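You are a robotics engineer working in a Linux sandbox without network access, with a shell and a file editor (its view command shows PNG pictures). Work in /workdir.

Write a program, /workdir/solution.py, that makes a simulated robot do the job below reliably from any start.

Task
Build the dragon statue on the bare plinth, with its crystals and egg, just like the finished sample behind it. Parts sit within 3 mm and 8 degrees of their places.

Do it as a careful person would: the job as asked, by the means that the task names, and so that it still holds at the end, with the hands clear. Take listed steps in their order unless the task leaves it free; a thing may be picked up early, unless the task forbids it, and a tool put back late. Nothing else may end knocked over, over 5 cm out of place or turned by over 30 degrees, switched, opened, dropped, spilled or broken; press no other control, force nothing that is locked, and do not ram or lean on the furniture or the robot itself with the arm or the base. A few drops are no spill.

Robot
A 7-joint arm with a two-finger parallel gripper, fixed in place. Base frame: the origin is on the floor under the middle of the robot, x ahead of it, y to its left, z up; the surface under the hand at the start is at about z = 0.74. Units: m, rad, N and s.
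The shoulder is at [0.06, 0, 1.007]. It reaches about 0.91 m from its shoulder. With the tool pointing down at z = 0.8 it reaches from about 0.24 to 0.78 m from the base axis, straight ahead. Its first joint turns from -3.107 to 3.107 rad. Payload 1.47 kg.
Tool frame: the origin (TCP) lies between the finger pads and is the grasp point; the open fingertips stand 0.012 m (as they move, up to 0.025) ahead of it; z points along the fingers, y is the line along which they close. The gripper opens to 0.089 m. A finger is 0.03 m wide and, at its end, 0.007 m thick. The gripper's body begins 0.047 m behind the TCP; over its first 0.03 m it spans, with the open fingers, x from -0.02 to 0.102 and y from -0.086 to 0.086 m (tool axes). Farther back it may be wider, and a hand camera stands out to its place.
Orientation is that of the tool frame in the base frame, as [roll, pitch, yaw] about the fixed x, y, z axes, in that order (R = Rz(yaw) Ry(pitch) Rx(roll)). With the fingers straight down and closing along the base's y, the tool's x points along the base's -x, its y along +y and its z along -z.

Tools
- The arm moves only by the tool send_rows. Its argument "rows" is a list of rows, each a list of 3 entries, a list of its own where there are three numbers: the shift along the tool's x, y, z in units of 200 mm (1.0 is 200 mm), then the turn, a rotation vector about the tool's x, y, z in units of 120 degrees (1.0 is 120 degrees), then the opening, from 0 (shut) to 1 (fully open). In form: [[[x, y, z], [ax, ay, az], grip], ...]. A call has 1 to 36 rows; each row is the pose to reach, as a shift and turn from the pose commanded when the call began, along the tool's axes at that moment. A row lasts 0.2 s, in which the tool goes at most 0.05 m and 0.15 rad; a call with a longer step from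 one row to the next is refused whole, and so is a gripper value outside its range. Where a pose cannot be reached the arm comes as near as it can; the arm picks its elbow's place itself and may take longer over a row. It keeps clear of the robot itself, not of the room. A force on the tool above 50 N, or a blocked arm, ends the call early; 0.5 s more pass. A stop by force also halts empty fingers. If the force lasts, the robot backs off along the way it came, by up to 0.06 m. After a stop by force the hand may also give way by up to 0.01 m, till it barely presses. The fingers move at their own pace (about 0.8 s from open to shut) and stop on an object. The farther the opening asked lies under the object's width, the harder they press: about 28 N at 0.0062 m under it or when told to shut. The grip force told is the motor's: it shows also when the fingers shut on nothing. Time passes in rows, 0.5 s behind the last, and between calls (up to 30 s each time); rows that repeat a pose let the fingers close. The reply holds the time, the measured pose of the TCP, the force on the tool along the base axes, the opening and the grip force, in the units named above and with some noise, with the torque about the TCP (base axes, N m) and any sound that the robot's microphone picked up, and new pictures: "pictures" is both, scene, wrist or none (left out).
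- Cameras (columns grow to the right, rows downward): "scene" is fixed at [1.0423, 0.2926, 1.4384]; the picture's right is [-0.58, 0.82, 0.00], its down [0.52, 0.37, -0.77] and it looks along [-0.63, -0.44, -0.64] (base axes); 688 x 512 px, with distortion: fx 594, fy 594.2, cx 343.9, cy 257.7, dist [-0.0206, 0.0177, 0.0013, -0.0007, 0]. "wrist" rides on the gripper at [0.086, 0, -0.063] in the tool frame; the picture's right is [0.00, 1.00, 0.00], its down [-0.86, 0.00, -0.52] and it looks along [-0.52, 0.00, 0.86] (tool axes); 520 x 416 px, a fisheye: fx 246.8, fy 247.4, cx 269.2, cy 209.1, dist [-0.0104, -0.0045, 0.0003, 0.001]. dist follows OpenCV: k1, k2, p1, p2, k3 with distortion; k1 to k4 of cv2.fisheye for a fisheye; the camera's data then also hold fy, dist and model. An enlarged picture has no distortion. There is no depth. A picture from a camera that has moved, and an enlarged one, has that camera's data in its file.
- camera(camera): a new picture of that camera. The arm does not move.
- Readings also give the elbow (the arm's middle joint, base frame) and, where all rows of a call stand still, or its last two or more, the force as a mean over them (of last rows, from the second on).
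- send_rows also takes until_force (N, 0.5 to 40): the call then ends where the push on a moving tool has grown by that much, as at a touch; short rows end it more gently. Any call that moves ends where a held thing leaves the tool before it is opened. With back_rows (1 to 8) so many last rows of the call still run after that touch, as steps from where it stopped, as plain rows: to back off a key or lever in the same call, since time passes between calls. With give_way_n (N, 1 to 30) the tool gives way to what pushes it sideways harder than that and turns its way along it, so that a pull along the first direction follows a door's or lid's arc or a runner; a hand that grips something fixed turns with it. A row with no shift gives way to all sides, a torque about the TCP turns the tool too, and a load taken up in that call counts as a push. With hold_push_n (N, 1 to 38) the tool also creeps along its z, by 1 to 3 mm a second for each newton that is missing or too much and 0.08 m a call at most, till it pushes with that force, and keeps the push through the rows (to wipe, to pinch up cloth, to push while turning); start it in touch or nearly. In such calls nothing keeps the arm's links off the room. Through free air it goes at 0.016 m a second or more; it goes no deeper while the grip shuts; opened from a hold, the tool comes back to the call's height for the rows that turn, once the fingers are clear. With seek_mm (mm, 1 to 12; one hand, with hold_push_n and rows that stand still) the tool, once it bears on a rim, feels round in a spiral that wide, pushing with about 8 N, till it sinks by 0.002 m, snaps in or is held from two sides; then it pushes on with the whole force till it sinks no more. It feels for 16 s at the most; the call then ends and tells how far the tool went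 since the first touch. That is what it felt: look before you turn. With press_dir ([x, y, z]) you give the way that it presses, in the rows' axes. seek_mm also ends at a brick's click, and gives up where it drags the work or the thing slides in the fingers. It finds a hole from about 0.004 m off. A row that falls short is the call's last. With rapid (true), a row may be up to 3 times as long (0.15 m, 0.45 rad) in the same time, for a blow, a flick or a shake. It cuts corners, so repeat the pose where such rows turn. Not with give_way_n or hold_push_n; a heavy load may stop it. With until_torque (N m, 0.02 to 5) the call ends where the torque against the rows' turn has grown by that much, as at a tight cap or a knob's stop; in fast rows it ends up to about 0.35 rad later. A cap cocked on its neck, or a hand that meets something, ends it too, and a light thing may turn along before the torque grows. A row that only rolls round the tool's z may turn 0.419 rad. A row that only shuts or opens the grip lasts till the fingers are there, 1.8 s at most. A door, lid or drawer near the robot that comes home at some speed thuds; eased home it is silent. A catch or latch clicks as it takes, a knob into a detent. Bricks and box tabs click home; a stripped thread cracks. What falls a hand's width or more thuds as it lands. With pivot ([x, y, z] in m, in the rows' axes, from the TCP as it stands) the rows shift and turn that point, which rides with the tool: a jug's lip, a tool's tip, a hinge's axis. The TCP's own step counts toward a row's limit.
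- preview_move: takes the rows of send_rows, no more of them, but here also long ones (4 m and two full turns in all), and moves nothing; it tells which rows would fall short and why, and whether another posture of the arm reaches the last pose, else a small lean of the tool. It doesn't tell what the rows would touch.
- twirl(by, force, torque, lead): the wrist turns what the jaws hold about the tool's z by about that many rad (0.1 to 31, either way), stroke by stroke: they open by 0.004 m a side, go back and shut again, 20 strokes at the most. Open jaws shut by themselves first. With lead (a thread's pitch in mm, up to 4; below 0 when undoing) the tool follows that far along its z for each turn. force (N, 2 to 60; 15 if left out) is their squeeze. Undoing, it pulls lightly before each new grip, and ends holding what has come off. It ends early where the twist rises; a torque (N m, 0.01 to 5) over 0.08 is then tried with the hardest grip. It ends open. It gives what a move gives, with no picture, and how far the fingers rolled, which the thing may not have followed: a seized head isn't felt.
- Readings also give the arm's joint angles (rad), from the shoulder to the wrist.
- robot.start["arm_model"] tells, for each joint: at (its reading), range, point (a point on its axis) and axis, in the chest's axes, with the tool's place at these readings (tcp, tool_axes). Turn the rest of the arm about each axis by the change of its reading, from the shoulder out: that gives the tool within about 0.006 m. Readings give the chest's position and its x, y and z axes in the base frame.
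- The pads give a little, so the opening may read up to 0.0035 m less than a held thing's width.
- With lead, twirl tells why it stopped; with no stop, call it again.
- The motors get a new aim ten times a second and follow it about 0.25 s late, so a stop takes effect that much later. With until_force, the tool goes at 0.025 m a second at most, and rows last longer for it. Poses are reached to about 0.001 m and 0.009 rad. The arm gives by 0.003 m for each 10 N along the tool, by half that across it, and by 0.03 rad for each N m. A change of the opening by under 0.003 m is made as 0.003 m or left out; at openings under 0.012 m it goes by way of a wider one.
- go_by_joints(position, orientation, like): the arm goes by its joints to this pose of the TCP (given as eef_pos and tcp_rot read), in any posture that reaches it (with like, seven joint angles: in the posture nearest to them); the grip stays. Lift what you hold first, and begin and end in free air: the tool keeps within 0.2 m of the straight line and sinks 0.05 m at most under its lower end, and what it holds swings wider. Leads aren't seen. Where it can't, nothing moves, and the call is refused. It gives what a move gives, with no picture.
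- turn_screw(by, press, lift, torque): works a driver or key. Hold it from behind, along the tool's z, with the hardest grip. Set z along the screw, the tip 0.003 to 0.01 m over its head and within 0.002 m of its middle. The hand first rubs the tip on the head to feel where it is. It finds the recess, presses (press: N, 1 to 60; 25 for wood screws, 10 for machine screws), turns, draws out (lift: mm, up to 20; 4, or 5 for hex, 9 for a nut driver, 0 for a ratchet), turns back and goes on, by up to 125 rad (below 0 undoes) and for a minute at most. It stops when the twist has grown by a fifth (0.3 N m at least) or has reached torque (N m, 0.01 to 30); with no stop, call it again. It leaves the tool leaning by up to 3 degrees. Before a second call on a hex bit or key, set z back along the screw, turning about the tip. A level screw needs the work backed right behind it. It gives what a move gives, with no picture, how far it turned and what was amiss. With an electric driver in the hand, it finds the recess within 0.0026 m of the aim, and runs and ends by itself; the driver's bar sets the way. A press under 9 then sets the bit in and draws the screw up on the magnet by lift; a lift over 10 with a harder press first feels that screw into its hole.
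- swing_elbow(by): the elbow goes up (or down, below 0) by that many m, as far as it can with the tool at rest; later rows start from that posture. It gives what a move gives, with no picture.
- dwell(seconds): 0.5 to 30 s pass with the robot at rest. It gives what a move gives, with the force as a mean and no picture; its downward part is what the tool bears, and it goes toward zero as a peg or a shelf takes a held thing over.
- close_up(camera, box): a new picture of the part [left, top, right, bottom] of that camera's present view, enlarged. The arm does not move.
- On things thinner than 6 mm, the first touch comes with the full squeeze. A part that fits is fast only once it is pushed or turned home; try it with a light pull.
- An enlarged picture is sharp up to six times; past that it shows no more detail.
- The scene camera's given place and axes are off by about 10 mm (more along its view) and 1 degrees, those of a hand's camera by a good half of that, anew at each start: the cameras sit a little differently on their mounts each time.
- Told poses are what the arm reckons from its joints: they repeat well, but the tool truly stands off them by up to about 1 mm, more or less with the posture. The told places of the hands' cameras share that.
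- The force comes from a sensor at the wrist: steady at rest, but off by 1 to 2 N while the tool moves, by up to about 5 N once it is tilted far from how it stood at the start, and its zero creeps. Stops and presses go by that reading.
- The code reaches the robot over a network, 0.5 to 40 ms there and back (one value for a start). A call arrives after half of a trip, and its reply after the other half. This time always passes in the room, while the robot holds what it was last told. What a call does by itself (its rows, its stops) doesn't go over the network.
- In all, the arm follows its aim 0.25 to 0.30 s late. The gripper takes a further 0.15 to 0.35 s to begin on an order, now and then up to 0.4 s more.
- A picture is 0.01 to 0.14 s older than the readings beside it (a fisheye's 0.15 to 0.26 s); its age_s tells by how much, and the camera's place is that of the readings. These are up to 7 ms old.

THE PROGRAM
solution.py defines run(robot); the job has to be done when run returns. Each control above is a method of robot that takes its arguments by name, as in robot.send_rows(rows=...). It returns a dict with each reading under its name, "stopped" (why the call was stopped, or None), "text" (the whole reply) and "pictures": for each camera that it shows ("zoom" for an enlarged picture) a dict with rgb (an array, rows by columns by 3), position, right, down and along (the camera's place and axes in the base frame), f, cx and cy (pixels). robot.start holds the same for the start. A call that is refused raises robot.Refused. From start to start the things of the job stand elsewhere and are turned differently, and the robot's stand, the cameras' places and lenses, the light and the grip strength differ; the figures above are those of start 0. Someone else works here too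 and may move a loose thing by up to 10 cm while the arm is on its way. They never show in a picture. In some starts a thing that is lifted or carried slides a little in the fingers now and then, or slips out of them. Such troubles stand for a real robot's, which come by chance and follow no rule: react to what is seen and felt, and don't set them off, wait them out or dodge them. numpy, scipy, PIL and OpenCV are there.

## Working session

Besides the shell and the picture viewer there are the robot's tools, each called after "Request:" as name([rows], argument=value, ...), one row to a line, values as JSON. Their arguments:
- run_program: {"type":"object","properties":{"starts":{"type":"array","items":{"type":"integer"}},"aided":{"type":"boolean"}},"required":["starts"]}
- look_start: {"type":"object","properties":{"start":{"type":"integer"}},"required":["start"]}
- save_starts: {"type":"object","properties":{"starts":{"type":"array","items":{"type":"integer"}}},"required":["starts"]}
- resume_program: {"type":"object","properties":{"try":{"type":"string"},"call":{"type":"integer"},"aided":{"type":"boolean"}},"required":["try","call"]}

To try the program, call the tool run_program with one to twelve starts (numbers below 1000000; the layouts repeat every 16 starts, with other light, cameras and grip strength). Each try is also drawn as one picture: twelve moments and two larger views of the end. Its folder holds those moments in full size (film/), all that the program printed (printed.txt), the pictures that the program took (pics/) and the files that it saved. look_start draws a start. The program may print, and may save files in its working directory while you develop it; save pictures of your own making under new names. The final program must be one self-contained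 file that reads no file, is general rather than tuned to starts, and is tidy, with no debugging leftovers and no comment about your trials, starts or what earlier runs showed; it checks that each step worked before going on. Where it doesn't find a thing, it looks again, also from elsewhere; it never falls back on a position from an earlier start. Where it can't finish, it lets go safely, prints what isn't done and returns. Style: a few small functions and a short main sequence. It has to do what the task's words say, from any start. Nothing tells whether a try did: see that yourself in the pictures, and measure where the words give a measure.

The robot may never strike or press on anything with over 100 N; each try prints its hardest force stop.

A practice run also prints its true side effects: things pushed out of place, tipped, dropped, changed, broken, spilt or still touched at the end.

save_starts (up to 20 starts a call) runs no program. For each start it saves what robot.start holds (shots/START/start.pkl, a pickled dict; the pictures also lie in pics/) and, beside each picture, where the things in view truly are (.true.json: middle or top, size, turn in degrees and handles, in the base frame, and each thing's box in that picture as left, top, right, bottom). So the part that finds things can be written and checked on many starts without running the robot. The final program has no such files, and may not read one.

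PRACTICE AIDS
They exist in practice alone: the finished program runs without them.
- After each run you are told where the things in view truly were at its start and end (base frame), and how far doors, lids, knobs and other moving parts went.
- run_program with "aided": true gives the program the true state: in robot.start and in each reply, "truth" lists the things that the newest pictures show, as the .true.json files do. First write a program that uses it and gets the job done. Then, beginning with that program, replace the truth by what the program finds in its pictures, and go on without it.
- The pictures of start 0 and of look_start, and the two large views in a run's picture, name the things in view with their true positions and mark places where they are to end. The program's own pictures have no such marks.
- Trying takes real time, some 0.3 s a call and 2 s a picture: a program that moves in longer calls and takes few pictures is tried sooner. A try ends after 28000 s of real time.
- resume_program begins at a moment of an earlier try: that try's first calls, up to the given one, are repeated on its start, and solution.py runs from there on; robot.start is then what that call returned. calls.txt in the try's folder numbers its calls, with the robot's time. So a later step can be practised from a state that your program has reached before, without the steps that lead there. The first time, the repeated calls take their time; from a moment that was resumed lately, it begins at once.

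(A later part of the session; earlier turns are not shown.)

View /workdir/v/a.png

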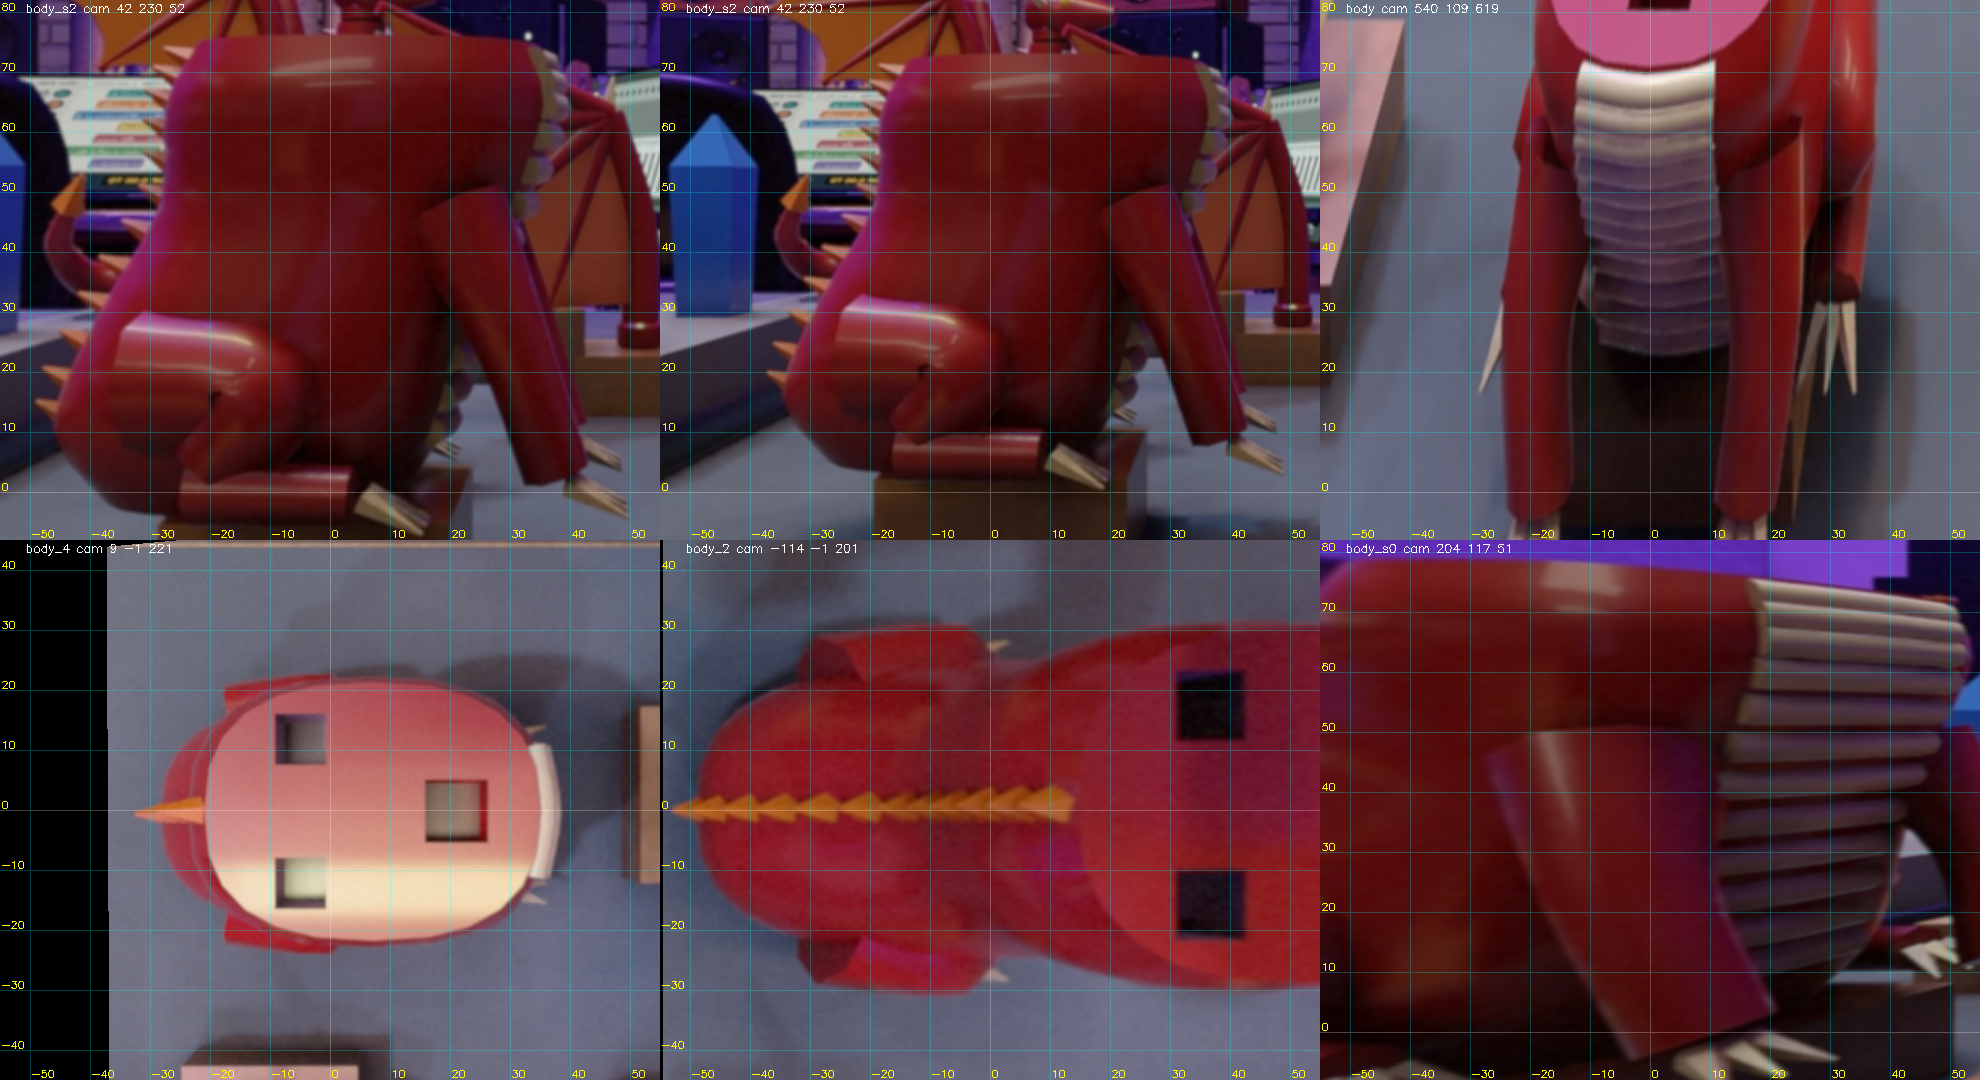

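```bash
cd /workdir; ls -la . src dev runs | head -150; nproc; free -g
```

```text
.:
total 52
drwxr-xr-x  9 agent agent  4096 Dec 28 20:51 .
drwxr-xr-x 22 root  root   4096 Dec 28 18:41 ..
drwxr-xr-x  2 agent agent  4096 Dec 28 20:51 dev
drwxr-xr-x  2 agent agent  4096 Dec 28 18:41 pics
drwxr-xr-x 42 agent agent  4096 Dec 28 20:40 runs
drwxr-xr-x 18 agent agent  4096 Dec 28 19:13 shots
-rw-r--r--  1 agent agent 13255 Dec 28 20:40 solution.py
drwxr-xr-x  2 agent agent  4096 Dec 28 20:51 src
drwxr-xr-x  3 agent agent  4096 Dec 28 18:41 start0
drwxr-xr-x  2 agent agent  4096 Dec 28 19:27 v

dev:
total 132
drwxr-xr-x 2 agent agent 4096 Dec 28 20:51 .
drwxr-xr-x 9 agent agent 4096 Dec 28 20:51 ..
-rw-r--r-- 1 agent agent 3598 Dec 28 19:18 base.py
-rw-r--r-- 1 agent agent  176 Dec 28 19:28 cal4.npy
-rw-r--r-- 1 agent agent 1164 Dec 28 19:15 ex1.py
-rw-r--r-- 1 agent agent  542 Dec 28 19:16 ex2.py
-rw-r--r-- 1 agent agent 1746 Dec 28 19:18 ex3.py
-rw-r--r-- 1 agent agent 3224 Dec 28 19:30 ex4.py
-rw-r--r-- 1 agent agent 2892 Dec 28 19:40 ex5.py
-rw-r--r-- 1 agent agent  745 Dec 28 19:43 ex6.py
-rw-r--r-- 1 agent agent 5168 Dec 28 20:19 ex7.py
-rw-r--r-- 1 agent agent 5328 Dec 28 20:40 ex8.py
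-rw-r--r-- 1 agent agent 3451 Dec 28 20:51 lib.py
-rwxr-xr-x 1 agent agent  200 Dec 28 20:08 log.sh
-rw-r--r-- 1 agent agent  763 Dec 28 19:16 mont.py
-rw-r--r-- 1 agent agent 7927 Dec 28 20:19 mot.py
-rw-r--r-- 1 agent agent 3141 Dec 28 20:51 sets.pkl
-rw-r--r-- 1 agent agent  470 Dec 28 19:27 t1.py
-rw-r--r-- 1 agent agent 1130 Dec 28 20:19 t10.py
-rw-r--r-- 1 agent agent 1353 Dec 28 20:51 t11.py
-rw-r--r-- 1 agent agent  434 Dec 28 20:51 t12.py
-rw-r--r-- 1 agent agent 2415 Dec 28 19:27 t2.py
-rw-r--r-- 1 agent agent  905 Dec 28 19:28 t3.py
-rw-r--r-- 1 agent agent 1244 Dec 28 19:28 t4.py
-rw-r--r-- 1 agent agent  567 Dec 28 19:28 t5.py
-rw-r--r-- 1 agent agent 1126 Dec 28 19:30 t6.py
-rw-r--r-- 1 agent agent  362 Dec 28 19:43 t7.py
-rw-r--r-- 1 agent agent  779 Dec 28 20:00 t8.py
-rw-r--r-- 1 agent agent  814 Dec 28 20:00 t9.py
-rw-r--r-- 1 agent agent 2610 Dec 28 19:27 vis.py

runs:
total 168
drwxr-xr-x 42 agent agent 4096 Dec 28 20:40 .
drwxr-xr-x  9 agent agent 4096 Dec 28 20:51 ..
drwxr-xr-x  3 agent agent 4096 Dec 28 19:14 002_start1
drwxr-xr-x  4 agent agent 4096 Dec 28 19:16 003_start1
drwxr-xr-x  4 agent agent 4096 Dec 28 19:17 004_start1
drwxr-xr-x  4 agent agent 4096 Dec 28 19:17 004_start4
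drwxr-xr-x  4 agent agent 4096 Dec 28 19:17 004_start9
drwxr-xr-x  4 agent agent 4096 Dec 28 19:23 005_start4
drwxr-xr-x  4 agent agent 4096 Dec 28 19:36 006_start4
drwxr-xr-x  4 agent agent 4096 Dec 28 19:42 007_start4
drwxr-xr-x  4 agent agent 4096 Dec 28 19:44 008_start0
drwxr-xr-x  4 agent agent 4096 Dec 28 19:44 008_start12
drwxr-xr-x  4 agent agent 4096 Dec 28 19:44 008_start15
drwxr-xr-x  4 agent agent 4096 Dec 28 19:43 008_start2
drwxr-xr-x  4 agent agent 4096 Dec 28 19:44 008_start5
drwxr-xr-x  4 agent agent 4096 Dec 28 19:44 008_start9
drwxr-xr-x  4 agent agent 4096 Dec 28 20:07 009_start0
drwxr-xr-x  4 agent agent 4096 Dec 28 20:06 009_start9
drwxr-xr-x  4 agent agent 4096 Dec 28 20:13 010_start1
drwxr-xr-x  4 agent agent 4096 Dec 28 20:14 010_start10
drwxr-xr-x  4 agent agent 4096 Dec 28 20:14 010_start11
drwxr-xr-x  4 agent agent 4096 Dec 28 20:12 010_start2
drwxr-xr-x  4 agent agent 4096 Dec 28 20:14 010_start3
drwxr-xr-x  4 agent agent 4096 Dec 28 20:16 010_start4
drwxr-xr-x  4 agent agent 4096 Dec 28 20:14 010_start5
drwxr-xr-x  4 agent agent 4096 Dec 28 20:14 010_start6
drwxr-xr-x  4 agent agent 4096 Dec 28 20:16 010_start7
drwxr-xr-x  4 agent agent 4096 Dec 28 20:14 010_start8
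drwxr-xr-x  4 agent agent 4096 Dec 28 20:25 011_start12
drwxr-xr-x  4 agent agent 4096 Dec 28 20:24 011_start13
drwxr-xr-x  4 agent agent 4096 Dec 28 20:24 011_start14
drwxr-xr-x  4 agent agent 4096 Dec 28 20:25 011_start15
drwxr-xr-x  4 agent agent 4096 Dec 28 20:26 011_start16
drwxr-xr-x  4 agent agent 4096 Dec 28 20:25 011_start17
drwxr-xr-x  4 agent agent 4096 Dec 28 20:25 011_start18
drwxr-xr-x  4 agent agent 4096 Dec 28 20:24 011_start19
drwxr-xr-x  4 agent agent 4096 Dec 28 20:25 011_start20
drwxr-xr-x  4 agent agent 4096 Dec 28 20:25 011_start21
drwxr-xr-x  4 agent agent 4096 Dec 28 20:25 011_start22
drwxr-xr-x  4 agent agent 4096 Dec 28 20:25 011_start23
drwxr-xr-x  4 agent agent 4096 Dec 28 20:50 012_start12
drwxr-xr-x  4 agent agent 4096 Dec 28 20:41 012_start14

src:
total 20
drwxr-xr-x 2 agent agent 4096 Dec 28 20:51 .
drwxr-xr-x 9 agent agent 4096 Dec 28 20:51 ..
-rw-r--r-- 1 agent agent 1451 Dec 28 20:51 a_geom.py
-rw-r--r-- 1 agent agent 3414 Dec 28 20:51 c_pic.py
-rw-r--r-- 1 agent agent 3121 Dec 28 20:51 d_plinth.py
2
               total        used        free      shared  buff/cache   available
Mem:               3           0           3           0           0           3
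Swap:              0           0           0
```

```bash
cd /workdir; cat src/a_geom.py src/c_pic.py src/d_plinth.py
```

```text
"""Builds the dragon statue: finds the plinth and the parts with the hand camera, then plugs in one part after another."""
from dataclasses import dataclass
from functools import cached_property

import cv2
import numpy as np
from scipy import ndimage
from scipy.optimize import least_squares
from scipy.spatial import ConvexHull, cKDTree
from scipy.spatial.transform import Rotation

MM = 0.001
DEG = np.pi / 180
UP = np.array([0.0, 0.0, 1.0])
inv, norm = np.linalg.inv, np.linalg.norm


class Trouble(Exception):
    """A step that cannot be done."""


# ---------------------------------------------------------------- poses (4 x 4 matrices)

def pose(at=(0, 0, 0), turn=(0, 0, 0)):
    T = np.eye(4)
    T[:3, :3], T[:3, 3] = Rotation.from_rotvec(turn).as_matrix(), at
    return T


def upright(at, yaw):
    return pose(at, yaw * UP)


def shifted(T, by):
    return pose(by) @ T


def at_height(T, z):
    return shifted(T, (z - T[2, 3]) * UP)


def apply(T, points):
    return np.asarray(points) @ T[:3, :3].T + T[:3, 3]


def turn_of(T):
    return Rotation.from_matrix(T[:3, :3]).as_rotvec()


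def apart(A, B):
    """The distance and the angle between two poses."""
    return norm(A[:3, 3] - B[:3, 3]), norm(turn_of(inv(A) @ B))


def heading(T):
    return np.arctan2(T[1, 0], T[0, 0])


def wrap(angle):
    return (angle + np.pi) % (2 * np.pi) - np.pi


def unit(v):
    return v / np.maximum(norm(v, axis=-1, keepdims=True), 1e-12)


# ---------------------------------------------------------------- pictures

class Picture:
    """A picture of the hand camera; `mount` corrects the camera's told place."""

    def __init__(self, data, tcp, opening):
        self.data, self.tcp, self.opening = data, tcp, opening
        self.rgb = cv2.GaussianBlur(data["rgb"].astype(np.float32), (0, 0), 0.8)
        axes = np.column_stack([data["right"], data["down"], data["along"]])
        self.told = pose(data["position"], Rotation.from_matrix(axes).as_rotvec())
        self.mount = np.eye(4)

    @property
    def camera(self):
        return self.told @ self.mount

    def project(self, points):
        return pixels(self.data, apply(inv(self.camera), points))

    def sample(self, points):
        """The colours at a 2-D array of points; NaN outside the picture."""
        u = self.project(points).astype(np.float32)
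        return cv2.remap(self.rgb, u[..., 0], u[..., 1], cv2.INTER_LINEAR, borderValue=(np.nan,) * 3)


def pixels(lens, q):
    """Where points given in the camera's axes show in its picture."""
    if lens.get("model") == "fisheye":
        off = np.maximum(norm(q[..., :2], axis=-1, keepdims=True), 1e-9)
        angle = np.arctan2(off, q[..., 2:])
        flat = q[..., :2] / off * angle * np.polyval([*lens["dist"][::-1], 1], angle ** 2)
    else:
        flat = q[..., :2] / np.maximum(q[..., 2:], 1e-3)
    return flat * [lens["f"], lens.get("fy", lens["f"])] + [lens["cx"], lens["cy"]]


def tint(rgb, colour):
    """How much the pixels have this colour, from -1 to 1."""
    r, g, b = np.moveaxis(rgb, -1, 0)
    more, less = {"red": (r, g), "green": (g, r), "gold": (g, b), "blue": (b, np.maximum(r, g))}[colour]
    return (more - less) / (more + less + 12)


def find_edges(picture, points, tangents, reach, colour=None):
    """Seeks the edge across each tangent: where the colour ends, or else the sharpest change.

    Returns the points found (as rays in the camera's axes) and which of them are clear."""
    across = unit(np.cross(tangents, points - picture.camera[:3, 3]))
    steps = np.linspace(-reach, reach, 33)
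    lines = points[:, None] + steps[:, None] * across[:, None]
    rgb = sum(picture.sample(lines + side * MM * tangents[:, None]) for side in (-0.5, 0, 0.5)) / 3
    blur = max(1.5, 0.3 * MM / (steps[1] - steps[0]))
    if colour:
        rise = -ndimage.gaussian_filter1d(tint(rgb, colour), blur, axis=1, order=1, mode="nearest")
    else:
        rise = norm(ndimage.gaussian_filter1d(rgb, blur, axis=1, order=1, mode="nearest"), axis=2) / (rgb.mean((1, 2))[:, None] + 20)
    rise = np.nan_to_num(rise) * blur * 2.5
    best = np.clip((rise * (1 - 0.4 * (steps / reach) ** 2)).argmax(1), 1, len(steps) - 2)
    before, peak, after = (rise[np.arange(len(best)), best + k] for k in (-1, 0, 1))
    fine = np.clip(0.5 * (before - after) / np.minimum(before - 2 * peak + after, -1e-9), -1, 1)
    found = points + (steps[best] + fine * (steps[1] - steps[0]))[:, None] * across
    return apply(inv(picture.camera), found), peak > 0.07


def misses(camera, rays, points, tangents):
    """By how much each ray passes its edge."""
    return (unit(np.cross(tangents, rays @ camera[:3, :3].T)) * (camera[:3, 3] - points)).sum(1)


def soften(miss, scale):
    """Residuals for least squares in which outliers weigh little."""
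    return np.sign(miss) * np.sqrt(np.log1p((miss / scale) ** 2))


# ---------------------------------------------------------------- the plinth

def square_edges(x, y, length, width, count):
    """Points on the sides of a level rectangle (mm), and their tangents."""
    tangents = np.repeat([[0, 1, 0], [-1, 0, 0], [0, -1, 0], [1, 0, 0]], count, axis=0)
    along = np.tile(np.linspace(-0.3, 0.3, count), 4)[:, None]
    return ((np.cross(tangents, UP) / 2 + tangents * along) * [length, width, 0] + [x, y, 0]) * MM, tangents


def plinth_sockets():
    return [(*part.socket[:2], part.peg_width + 0.3) for part in KIT.values() if part.parent == "plinth"]


def match_plinth(picture, centre, span, yaws, pitch):
    """The best match of the bare plinth's top within `span` of `centre`: its score and its pose."""
    def grid(half):
        ticks = np.arange(-round(half / pitch), round(half / pitch) + 1) * pitch
        return np.stack([*np.meshgrid(ticks, ticks), np.zeros((len(ticks),) * 2)], axis=-1)

    def detail(image):
        return image - 0.8 * cv2.GaussianBlur(image, (0, 0), 10 * MM / pitch)

    view = detail(np.log(np.nan_to_num(picture.sample(grid(span + 0.14) + centre).mean(2), nan=60) + 20))
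    best = (-1, None)
    for yaw in yaws:
        flat = apply(upright((0, 0, 0), -yaw), grid(0.14))[..., :2] / MM
        top = (abs(flat) < np.array(PLINTH_TOP) / 2).all(2).astype(np.float32)
        for x, y, size in plinth_sockets():
            top[(abs(flat - [x, y]) < size / 2).all(2)] = -0.5
        _, score, _, at = cv2.minMaxLoc(cv2.matchTemplate(view, detail(top), cv2.TM_CCOEFF_NORMED))
        if score > best[0]:
            best = (score, upright(centre + [at[0] * pitch - span, at[1] * pitch - span, 0], yaw))
    return best


def calibrate(pictures, guess):
    """Fits the plinth's pose and the camera's mount to the plinth's edges; also tells the share of socket edges that agree."""
    edges = [square_edges(0, 0, *PLINTH_TOP, 9)] + [square_edges(x, y, size, size, 3) for x, y, size in plinth_sockets()]
    points, tangents = (np.vstack(group) for group in zip(*edges))
    yaws = heading(guess) + np.arange(-4, 4.1, 1) * DEG
    seen = [match_plinth(picture, guess[:3, 3], 0.03, yaws, 1 * MM)[1] for picture in pictures]

    def unpack(x):
        return guess @ upright(x[:3], x[3]), pose(x[4:7], x[7:])

    def errors(x):
        plinth, mount = unpack(x)
        return np.array([misses(inv(plinth) @ picture.told @ mount, rays, points, tangents)
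                         for picture, (rays, _) in zip(pictures, found)])

    x = np.zeros(10)
    for reach in (4 * MM, 2 * MM, 1.2 * MM):
        found = [find_edges(picture, apply(T, points), tangents @ T[:3, :3].T, reach) for picture, T in zip(pictures, seen)]
        clear = np.array([good for _, good in found])
        for scale in (10 * MM, reach / 5):
            x = least_squares(lambda x: soften(errors(x)[clear], scale), x, x_scale=0.01).x
        plinth, mount = unpack(x)
        seen = [plinth] * len(pictures)
        for picture in pictures:
            picture.mount = mount
    return plinth, mount, (clear & (abs(errors(x)) < 0.6 * MM))[:, len(edges[0][0]):].mean()
```

```bash
cd /workdir; cat dev/mot.py; cat dev/lib.py
```

```text
import pickle
from dataclasses import dataclass

import cv2
import numpy as np
from scipy.spatial.transform import Rotation

MM = 0.001
UP = np.array([0.0, 0.0, 1.0])
SHOULDER = np.array([0.06, 0.0, 1.007])
MAX_OPENING = 0.089


def pose(at=(0, 0, 0), turn=(0, 0, 0)):
    T = np.eye(4)
    T[:3, :3], T[:3, 3] = Rotation.from_rotvec(turn).as_matrix(), at
    return T

def upright(at, yaw): return pose(at, yaw * UP)
def shifted(T, by): return pose(by) @ T
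def apply(T, P): return np.asarray(P) @ T[:3, :3].T + T[:3, 3]
def heading(T): return np.arctan2(T[1, 0], T[0, 0])
def wrap(a): return (a + np.pi) % (2 * np.pi) - np.pi
def rotvec(T): return Rotation.from_matrix(T[:3, :3]).as_rotvec()
inv = np.linalg.inv

def hand(at, yaw, tilt=0.0):
    return upright(at, yaw) @ pose(turn=(0, -tilt, 0)) @ pose(turn=(np.pi, 0, 0))

def bearing(T):
    return np.arctan2(T[1, 3], T[0, 3] - SHOULDER[0])

def spare_reach(T):
    wrist = T[:3, 3] - 0.247 * T[:3, 2] - SHOULDER
    along = wrist @ T[:3, 2]
    return 0.637 - np.hypot(np.linalg.norm(wrist - along * T[:3, 2]) - 0.076, along)

def within_reach(T):
    T, az = T.copy(), bearing(T)
    lean = pose(turn=(0.005 * np.sin(az), -0.005 * np.cos(az), 0))[:3, :3]
    for _ in range(200):
        if spare_reach(T) >= 0:
            break
        T[:3, :3] = lean @ T[:3, :3]
    return T


class Arm:
    def __init__(self, robot):
        self.robot, self.width = robot, MAX_OPENING
        self.note(robot.start)
        self.aim = self.tcp

    def note(self, reply):
        self.reply = reply
        self.tcp = pose(reply["eef_pos"], Rotation.from_euler("xyz", reply["tcp_rot"]).as_rotvec())
        self.force = np.array(reply["ft_force"])
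        return reply.get("stopped")

    def row(self, T):
        step = inv(self.aim) @ T
        return [list(step[:3, 3] / 0.2), list(rotvec(step) / np.radians(120)), self.width / MAX_OPENING]

    def move(self, goal, step=0.035, **options):
        start = self.aim
        shift, turn = goal[:3, 3] - start[:3, 3], rotvec(inv(start) @ goal)
        count = int(max(1, np.ceil(np.linalg.norm(shift) / step), np.ceil(np.linalg.norm(turn) / 0.07)))
        path = [within_reach(shifted(start @ pose(turn=turn * k / count), shift * k / count)) for k in range(1, count + 1)]
        for k in range(0, count, 36):
            stop = self.note(self.robot.send_rows(rows=[self.row(T) for T in path[k:k + 36]], **options))
            self.aim = path[k:k + 36][-1]
            if stop:
                way = shift / max(np.linalg.norm(shift), 1e-9)
                self.aim = shifted(self.aim, way * ((self.tcp - self.aim)[:3, 3] @ way))
            if np.linalg.norm((self.tcp - self.aim)[:3, 3]) > 0.004 or np.linalg.norm(rotvec(inv(self.tcp) @ self.aim)) > 0.05:
                print('   resync', (self.tcp - self.aim)[:3, 3] * 1000, self.reply['text'][:300])
                self.aim = self.tcp
            if stop:
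                return stop
        return None

    def jump(self, goal):
        goal = within_reach(goal)
        az = bearing(goal)
        like = [az, 0.2, 0, 1.7, 0, 1.24, np.clip(wrap(az - heading(goal)), -3, 3)]
        stop = self.note(self.robot.go_by_joints(position=goal[:3, 3].tolist(), like=[float(q) for q in like],
                                                 orientation=Rotation.from_matrix(goal[:3, :3]).as_euler("xyz").tolist()))
        self.aim = self.tcp if stop else goal
        return stop

    def grip(self, width):
        self.width = float(np.clip(width, 0, MAX_OPENING))
        self.note(self.robot.send_rows(rows=[self.row(self.aim)]))
        return self.reply["opening"]

    def rest(self, seconds=0.5):
        self.note(self.robot.dwell(seconds=seconds))


def chain(*balls):
    b = np.array(balls, float); out = [b[0]]
    for p, q in zip(b, b[1:]):
        n = int(np.ceil(np.linalg.norm((q - p)[:3]) / 4))
        out += [p + (q - p) * k / n for k in range(1, n + 1)]
    return np.array(out)

def both(b): return np.vstack([b, b * [1, -1, 1, 1]])
def wing(side):
    e = (12, 0, 72)
    b = np.vstack([chain((0, 0, 3, 7), (2, 0, 35, 6.5), (*e, 6), (10, 0, 82, 2)), chain((*e, 4), (88, 0, 100, 2.5))]
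                  + [chain((*e, 3), (s, 0, z, 2.5)) for s, z in ((94, 60), (70, 26), (35, 11), (85, 80), (75, 45), (50, 22))])
    b[:, :3] = apply(upright((0, 0, 0), side * np.radians(148)), b[:, :3])
    return b

@dataclass
class Kind:
    parent: str
    socket: tuple
    peg: float
    grip: tuple
    width: float
    yaws: tuple
    balls: np.ndarray

W = lambda s: (13 * np.cos(np.radians(148)), s * 13 * np.sin(np.radians(148)), 54)
KIT = {
    "tail": Kind("plinth", (-66, -10, 0), 14.5, (13, 0, 21.5), 20, (0, 180), chain((9, 0, 10, 10), (-8, 2, 11, 9.5), (-22, 14, 20, 7), (-28, 32, 36, 4), (-26, 46, 52, 3))),
    "egg": Kind("plinth", (12, 46, 0), 12, (0, 0, 22), 26, (0, 90, 180, 270), chain((0, 0, 13, 13), (0, 0, 24, 10))),
    "short crystal": Kind("plinth", (78, 38, 0), 12, (0, 0, 23), 19, (0, 90, 180, 270), chain((0, 0, 10, 12), (0, 0, 29, 12))),
    "tall crystal": Kind("plinth", (78, -38, 0), 12, (0, 0, 32), 19, (0, 90, 180, 270), chain((0, 0, 10, 12), (0, 0, 50, 12))),
    "body": Kind("plinth", (0, -10, 0), 15, (6, 0, 60), 48.5, (0, 180), np.vstack([chain((-18, 0, 24, 26), (8, 0, 50, 25)), both(chain((0, 8, 62, 14), (20, 6, 62, 14))), both(chain((22, 18, 55, 8), (34, 18, 6, 6), (45, 18, 3, 3))), both(chain((-22, 26, 28, 11), (-4, 31, 16, 8), (-16, 31, 5, 5), (12, 31, 3, 4)))])),
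    "neck": Kind("body", (21, 0, 74), 13, (4, 0, 32), 21, (0, 180), chain((0, 0, 10, 14), (6, 0, 40, 12))),
    "right wing": Kind("body", (-5, -12, 74), 13, W(-1), 12, (-148, 32), wing(-1)),
    "left wing": Kind("body", (-5, 12, 74), 13, W(1), 12, (148, -32), wing(1)),
    "head": Kind("neck", (8, 0, 50), 12, (9, 0, 22.5), 25, (0, 180), np.vstack([chain((-3, 0, 12, 9), (3, 0, 13, 12.5), (28, 0, 10, 5)), both(chain((-2, 7, 21, 3), (-14, 14, 30, 2.5), (-24, 16, 45, 1)))])),
}

def balls_at(name, T):
    b = KIT[name].balls * MM
    return np.c_[apply(T, b[:, :3]), b[:, 3]]

def clearance(T, width, balls):
    w = width / 2 / MM
    boxes = np.array([[-15, 15, w, w + 9, 15, 25], [-15, 15, w, w + 16, -15, 15], [-16, 16, w, w + 20, -22, -15],
                      [-18, 18, w, w + 28, -32, -22], [-19, 19, 12, min(w + 54, 88), -62, -32], [-20, 20, 0, 54, -75, -47],
                      [-40, 40, 0, 54, -200, -65], [66, 104, 0, 24, -100, -47], [20, 70, 0, 24, -120, -65], [-80, 0, 0, 40, -200, -100]]) * MM
    p = apply(inv(T), balls[:, :3])
    p[:, 1] = abs(p[:, 1])
    gap = np.maximum(boxes[:, None, ::2] - p, p - boxes[:, None, 1::2])
    return (np.linalg.norm(np.maximum(gap, 0), axis=2) - balls[:, 3]).min()

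def plan_grasp(name, start, goal, others, quiet=False):
    kind, best = KIT[name], (-np.inf, None)
    own = balls_at(name, np.eye(4))
    for yaw in np.radians(kind.yaws):
        for tilt in np.radians(np.arange(-35, 36, 2.5)):
            grasp = hand(np.array(kind.grip) * MM, yaw, tilt) @ pose((0, 0, -6 * MM))
            grasp[2, 3] = max(grasp[2, 3], (25 * np.cos(tilt) + 15 * abs(np.sin(tilt)) + 2.5) * MM)
            ends = [start @ grasp, goal @ grasp]
            reach = min(spare_reach(shifted(T, 0.04 * UP)) for T in ends)
            if reach < 0: continue
            roll = max(abs(wrap(bearing(T) - heading(T))) for T in ends)
            room = min(clearance(within_reach(shifted(T, h * UP)), (kind.width + 8) * MM, others) for T in ends for h in (0, 0.02, 0.04, 0.07, 0.1))
            mine = clearance(grasp, (kind.width + 40) * MM, own)
            score = min(room, mine + 0.004, 0.010) / MM - 8 * abs(tilt) - 0.3 * roll - 20 * max(0, roll - 2.7)
            if score > best[0]:
                best = (score, grasp, np.degrees([yaw, tilt, roll]), np.array([reach, room, mine]) / MM)
    if not quiet: print(name, 'plan', best[0].round(1), best[2].round(), best[3].round(1))
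    return best[1]
import pickle,glob,sys,os,time
from types import SimpleNamespace as NS
def src(*names):
    for n in names: exec(compile(open(f'/workdir/src/{n}.py').read(),n,'exec'),globals())
src('a_geom','c_pic','d_plinth')
np.set_printoptions(precision=2,suppress=True,linewidth=170)
PLINTH_TOP=(206,132)
KIT={k:NS(socket=s,peg_width=w,parent='plinth') for k,(s,w) in enumerate([((0,-10),16),((-66,-10),10),((78,-38),8),((78,38),8),((12,46),8)])}
def load(f): return pickle.load(open(f,'rb'))
def pic(f,mount=None):
    d=load(f); tcp=d['tcp']
    if np.shape(tcp)==(3,): T=np.eye(4); T[:3,:3]=d['R']; T[:3,3]=tcp; tcp=T
    p=Picture(d,tcp,d.get('opening',.089)); p.name=f
    if mount is not None: p.mount=mount
    return p
STANDS = {"head": (-20, 180, 90), "tail": (-90, -170, 90), "left wing": (95, 260, 90), "right wing": (50, -170, 90), "egg": (-110, 295, 90),
          "short crystal": (-10, 290, 90), "tall crystal": (-110, -290, 90), "neck": (-10, -270, 180), "body": (-105, 200, 90)}
def stands(plinth):
    B=plinth@upright((0,0,0),-np.pi/2)
    return {n:B@upright(np.array([x,y,-10])*MM,a*DEG) for n,(x,y,a) in STANDS.items()}
SOCK={"tail":("plinth",(-66,-10,0)),"egg":("plinth",(12,46,0)),"short crystal":("plinth",(78,38,0)),"tall crystal":("plinth",(78,-38,0)),"body":("plinth",(0,-10,0)),
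      "neck":("body",(21,0,74)),"right wing":("body",(-5,-12,74)),"left wing":("body",(-5,12,74)),"head":("neck",(8,0,50))}
def goals(plinth):
    g={'plinth':plinth}
    for n,(p,s) in SOCK.items(): g[n]=g[p]@pose(np.array(s)*MM)
    return g
def dataset(name,runs=None):
    """(picture, nominal pose, world) for every modelling view of the part"""
    out=[]; order=list(SOCK)
    for run,(pl,m) in load('/workdir/dev/sets.pkl').items():
        if runs and run[:3] not in runs: continue
        for f in sorted(glob.glob(f'/workdir/runs/{run}/{name.replace(" ","")}*.pkl')):
            w=stands(pl)
            if run.startswith('012'):
                g=goals(pl)
                for n in order[:order.index(name)+('_g' in f)]: w[n]=g[n]
            out.append((pic(f,m),w[name],w))
    return out
def gridview(p,T,a,b,ra,rb,off=0,px=6):
    A,B=np.meshgrid(np.arange(ra[0],ra[1],1/px),np.arange(rb[1],rb[0],-1/px)); a,b=np.array(a,float),np.array(b,float)
    im=np.nan_to_num(p.sample(apply(T,(A[...,None]*a+B[...,None]*b+off*np.cross(a,b))*MM))); im=(255*(im/255)**.7).astype(np.uint8)[...,::-1].copy(); g=im.copy()
    for v in range(-200,200,10):
        x=int(round((v-ra[0])*px)); y=int(round((rb[1]-v)*px))
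        cv2.line(g,(x,0),(x,9999),(255,255,0) if v else (255,255,255),1); cv2.line(g,(0,y),(9999,y),(255,255,0) if v else (255,255,255),1)
    im=cv2.addWeighted(im,.75,g,.25,0)
    for v in range(-200,200,10):
        cv2.putText(im,str(v),(int((v-ra[0])*px)+1,im.shape[0]-3),0,.35,(0,255,255),1); cv2.putText(im,str(v),(1,int((rb[1]-v)*px)-2),0,.35,(0,255,255),1)
    d=apply(inv(T),p.camera[:3,3])*1000; cv2.putText(im,'%s cam %d %d %d'%(p.name.split('/')[-1][:-4],*d),(25,12),0,.4,(255,255,255),1)
    return im
def tile(ims,cols,out):
    H=max(i.shape[0] for i in ims); W=max(i.shape[1] for i in ims)
    ims=[np.pad(i,((0,H-i.shape[0]),(0,W-i.shape[1]),(0,0))) for i in ims]
    while len(ims)%cols: ims.append(ims[0]*0)
    cv2.imwrite(out,np.vstack([np.hstack(ims[r:r+cols]) for r in range(0,len(ims),cols)]))
def pickview(name,tag): return [d for d in dataset(name) if d[0].name.endswith(tag+'.pkl')][0][:2]
X,Y,Z=np.eye(3)
```

```bash
cd /workdir; cat dev/ex7.py; cat dev/ex8.py
```

```text
import builtins
def print(*a): builtins.print(*a, file=open('log.txt', 'a'))
np.set_printoptions(precision=1, suppress=True, linewidth=170)
STANDS = {"head": (-20, 180, 90), "tail": (-90, -170, 90), "left wing": (95, 260, 90), "right wing": (50, -170, 90), "egg": (-110, 295, 90),
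          "short crystal": (-10, 290, 90), "tall crystal": (-110, -290, 90), "neck": (-10, -270, 180), "body": (-105, 200, 90)}
def tname(n): return {'left wing': 'left dragon wing', 'right wing': 'right dragon wing'}.get(n, n if 'crystal' in n else 'dragon ' + n)
def layout(P):
    where = {n: upright(P + np.array([x, y, -10]) * MM, np.radians(a)) for n, (x, y, a) in STANDS.items()}
    goal = {'plinth': upright(P, np.pi / 2)}
    for n, k in KIT.items(): goal[n] = goal[k.parent] @ pose(np.array(k.socket) * MM)
    return where, goal

def log(arm, tag, ref=None):
    r = arm.reply
    print('  %-8s t=%.1f' % (tag, r['t']), 'd', (arm.tcp - ref)[:3, 3] * 1000 if ref is not None else '', 'F', arm.force, 'T', np.array(r['ft_torque']) * 100, 'open %.1f gf %.0f' % (r['opening'] * 1000, r['gripper_force']), r.get('stopped') or '', r.get('sound') or '')

def peek(arm, name, tag):
    rep = arm.robot.camera(camera='wrist')
    p = dict(rep['pictures']['wrist']); p['tcp'] = arm.tcp; p['truth'] = rep['truth']
    pickle.dump(p, open('%s_%s.pkl' % (name.replace(' ', ''), tag), 'wb'))
    for t in rep['truth']:
        if t['name'] == tname(name): print('    truth', tag, 'in tool', apply(inv(arm.tcp), t['centre']) * 1000, t['centre'], 'yaw', t['yaw'], 'tilt', t['tilt'])

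def at_height(T, z): return shifted(T, (z - T[2, 3]) * UP)

def run(robot):
    arm = Arm(robot)
    T = {t['name']: t for t in robot.start['truth']}
    P = np.array(T['dragon tail']['centre']) + [.107, .179, -.009] + [-0.0008, -0.0003, -0.0008]
    print(P * 1000)
    where, goal = layout(P)
    for name, kind in KIT.items():
        others = np.vstack([balls_at(n, T) for n, T in where.items() if n != name])
        top = (others[:, 2] + others[:, 3]).max()
        grasp = plan_grasp(name, where[name], goal[name], others)
        pick, place = where[name] @ grasp, goal[name] @ grasp
        arm.jump(at_height(pick, top + 0.07))
        arm.width = (kind.width + 14) * MM
        arm.move(shifted(pick, 0.05 * UP))
        arm.move(pick, until_force=6); log(arm, 'down', pick)
        arm.grip(0); arm.rest(); log(arm, 'shut', pick)
        peek(arm, name, 'shut')
        held = inv(where[name]) @ arm.tcp
        arm.move(shifted(pick, 0.02 * UP), step=0.007); log(arm, 'out', pick)
        high = top + 0.03 + grasp[2, 3] + kind.peg * MM
        stop = arm.move(at_height(pick, high)); log(arm, 'lift', pick); peek(arm, name, 'lift')
        if not stop: stop = arm.jump(at_height(place, high)); log(arm, 'over', place)
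        if not stop: stop = arm.move(shifted(place, 0.04 * UP)); log(arm, 'hover', place)
        peek(arm, name, 'hover')
        if stop or arm.reply['opening'] < (kind.width - 6) * MM:
            print('LOST', name, arm.reply['text']); arm.rest(1.0); peek(arm, name, 'lost'); robot.camera(camera='scene')
            arm.move(at_height(arm.aim, high)); del where[name]
            if name in ('body', 'neck'): return
            continue
        ex = place[:3, 0] * [1, 1, 0]; ex /= np.linalg.norm(ex); ey = np.cross(UP, ex)
        ok = False
        for k, (dx, dy) in enumerate([(0, 0), (2.5, 0), (-2.5, 0), (5, 0), (-5, 0), (0, 2.5), (0, -2.5), (7.5, 0), (-7.5, 0)]):
            home = shifted(place, (dx * ex + dy * ey) * MM)
            arm.move(shifted(home, (kind.peg + 6) * MM * UP), step=0.01)
            arm.move(shifted(home, -2 * MM * UP), step=0.001, until_force=3); log(arm, 'probe%d' % k, place)
            if (arm.tcp - place)[2, 3] > 1.5 * MM:
                arm.move(shifted(home, -3 * MM * UP), step=0.001, until_force=7); log(arm, ' firm', place)
            if (arm.tcp - place)[2, 3] > (kind.peg - 4) * MM and k == 0:
                base = shifted(arm.aim, -1.5 * MM * UP)
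                arm.move(base); arm.rest(); log(arm, ' static', place)
                for d in ((1, 0), (0, 1), (-1, 0), (0, -1)):
                    arm.move(shifted(base, (d[0] * ex + d[1] * ey) * MM)); log(arm, ' wig', place)
                arm.move(shifted(home, -3 * MM * UP), step=0.001, until_force=4); log(arm, ' again', place)
            if (arm.tcp - place)[2, 3] < (kind.peg - 4) * MM: ok = True; break
            arm.move(shifted(home, (kind.peg + 6) * MM * UP), step=0.01)
        if not ok:
            print('FAILED', name); arm.move(at_height(place, high)); arm.move(at_height(hand((0.42, -0.2, 0), heading(place)), high)); arm.grip(0.08); del where[name]
            if name in ('body', 'neck'): return
            continue
        home = shifted(arm.aim, 0 * UP)
        arm.move(shifted(home, -2 * MM * UP), step=0.001); log(arm, 'push', place)
        arm.grip((kind.width + 7) * MM); log(arm, 'open', place)
        where[name] = goal[name]
        top = max(top, (balls_at(name, goal[name]) @ [0, 0, 1, 1]).max())
        arm.move(shifted(place, 0.04 * UP), step=0.015)
        arm.move(at_height(place, top + 0.07)); log(arm, 'away', place)

import builtins
def print(*a): builtins.print(*a, file=open('log.txt', 'a'))
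np.set_printoptions(precision=1, suppress=True, linewidth=170)
STANDS = {"head": (-20, 180, 90), "tail": (-90, -170, 90), "left wing": (95, 260, 90), "right wing": (50, -170, 90), "egg": (-110, 295, 90),
          "short crystal": (-10, 290, 90), "tall crystal": (-110, -290, 90), "neck": (-10, -270, 180), "body": (-105, 200, 90)}
def tname(n): return {'left wing': 'left dragon wing', 'right wing': 'right dragon wing'}.get(n, n if 'crystal' in n else 'dragon ' + n)
def layout(P):
    where = {n: upright(P + np.array([x, y, -10]) * MM, np.radians(a)) for n, (x, y, a) in STANDS.items()}
    goal = {'plinth': upright(P, np.pi / 2)}
    for n, k in KIT.items(): goal[n] = goal[k.parent] @ pose(np.array(k.socket) * MM)
    return where, goal

def log(arm, tag, ref=None):
    r = arm.reply
    print('  %-8s t=%.1f' % (tag, r['t']), 'd', (arm.tcp - ref)[:3, 3] * 1000 if ref is not None else '', 'F', arm.force, 'T', np.array(r['ft_torque']) * 100, 'open %.1f gf %.0f' % (r['opening'] * 1000, r['gripper_force']), r.get('stopped') or '', r.get('sound') or '')

def peek(arm, name, tag):
    rep = arm.robot.camera(camera='wrist')
    p = dict(rep['pictures']['wrist']); p['tcp'] = arm.tcp; p['truth'] = rep['truth']
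    pickle.dump(p, open('%s_%s.pkl' % (name.replace(' ', ''), tag), 'wb'))
    for t in rep['truth']:
        if t['name'] == tname(name): print('    truth', tag, 'in tool', apply(inv(arm.tcp), t['centre']) * 1000, t['centre'], 'yaw', t['yaw'], 'tilt', t['tilt'])

def at_height(T, z): return shifted(T, (z - T[2, 3]) * UP)


CAM = pose((0.086, 0, -0.063), (0, -0.544, 0)) @ pose(turn=(0, 0, np.pi / 2))
def snap(arm, c, radius, name):
    arm.rest()
    q = apply(inv(arm.tcp @ CAM), c); d = np.linalg.norm(q); r = np.hypot(*q[:2])
    u = np.array([260, 208]) + 247 * np.arctan2(r, q[2]) * q[:2] / r; h = 247 * (radius + 0.012) / d
    lo, hi = np.maximum(u - h, 0), np.minimum(u + h, [520, 416])
    if (hi - lo).min() < h: return
    rep = arm.robot.close_up(camera='wrist', box=[int(v) for v in (*lo, *hi)])
    p = dict(rep['pictures']['zoom']); p['tcp'] = arm.tcp; p['truth'] = rep.get('truth'); p['opening'] = arm.reply['opening']
    pickle.dump(p, open(name.replace(' ', '') + '.pkl', 'wb'))

def aimed(c, yaw, tilt, dist, off):
    T = hand((0, 0, 0), yaw, tilt)
    return shifted(T, c - apply(T, CAM[:3, 3] + dist * np.array([-np.sin(off), 0, np.cos(off)])))

def side_views(arm, name, where, tag):
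    b = balls_at(name, where[name]); lo, hi = (b[:, :3] - b[:, 3:]).min(0), (b[:, :3] + b[:, 3:]).max(0)
    c, rad = (lo + hi) / 2, np.linalg.norm(hi - lo) / 2 * 0.85
    allb = np.vstack([balls_at(n, T) for n, T in where.items()])
    arm.width = MAX_OPENING
    for k, deg in enumerate((-60, -30, -10, 30, 60)):
        yaw = np.pi + np.radians(deg)
        for el in (4, 10, 16, 22, 28):
            T = aimed(c, yaw, -np.radians(56 - el), 0.24, np.radians(34))
            if T[2, 3] > 0.83 and clearance(T, MAX_OPENING, allb) > 0.012: break
        else: continue
        try:
            arm.jump(at_height(T, 1.05))
        except arm.robot.Refused as e: print('refused', name, deg, e); continue
        arm.move(T); snap(arm, c, rad, '%s_%s%d' % (name, tag, k)); print(name, tag, deg, el, (arm.tcp - T)[:3, 3] * 1000)
        arm.move(at_height(T, 1.05))

def run(robot):
    arm = Arm(robot)
    T = {t['name']: t for t in robot.start['truth']}
    P = np.array(T['dragon tail']['centre']) + [.107, .179, -.009] + [-0.0008, -0.0003, -0.0008]
    pickle.dump(P, open('P.pkl', 'wb'))
    where, goal = layout(P)
    for k, (yaw, tilt) in enumerate([(160, 0), (90, 15), (20, 20), (-50, 0), (-110, 30), (-160, -15), (140, -20)]):
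        arm.jump(aimed(P, np.radians(yaw), np.radians(tilt), 0.29, 0.4)); snap(arm, P, 0.125, 'plinth_%d' % k)
    for name, kind in KIT.items():
        if name in ('tail', 'egg', 'tall crystal', 'body', 'neck', 'right wing', 'left wing', 'head'): side_views(arm, name, where, 's')
        others = np.vstack([balls_at(n, T) for n, T in where.items() if n != name])
        top = (others[:, 2] + others[:, 3]).max()
        grasp = plan_grasp(name, where[name], goal[name], others)
        pick, place = where[name] @ grasp, goal[name] @ grasp
        arm.jump(at_height(pick, top + 0.07))
        arm.width = (kind.width + 14) * MM
        arm.move(shifted(pick, 0.05 * UP))
        arm.move(pick, until_force=6)
        arm.grip(0); arm.rest(); log(arm, 'shut', pick)
        high = top + 0.03 + grasp[2, 3] + kind.peg * MM
        arm.move(shifted(pick, 0.02 * UP), step=0.007)
        arm.move(at_height(pick, high)); arm.jump(at_height(place, high))
        arm.move(shifted(place, (kind.peg + 6) * MM * UP))
        arm.move(shifted(place, -2 * MM * UP), step=0.001, until_force=3)
        arm.move(shifted(place, -3 * MM * UP), step=0.001, until_force=7); log(arm, 'in', place)
        if (arm.tcp - place)[2, 3] > 0.004: return
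        arm.grip((kind.width + 7) * MM)
        where[name] = goal[name]
        top = max(top, (balls_at(name, goal[name]) @ [0, 0, 1, 1]).max())
        arm.move(shifted(place, 0.04 * UP), step=0.015)
        arm.move(at_height(place, top + 0.07))
        if name in ('tail', 'short crystal', 'neck', 'head'): side_views(arm, name, where, 'g')
```

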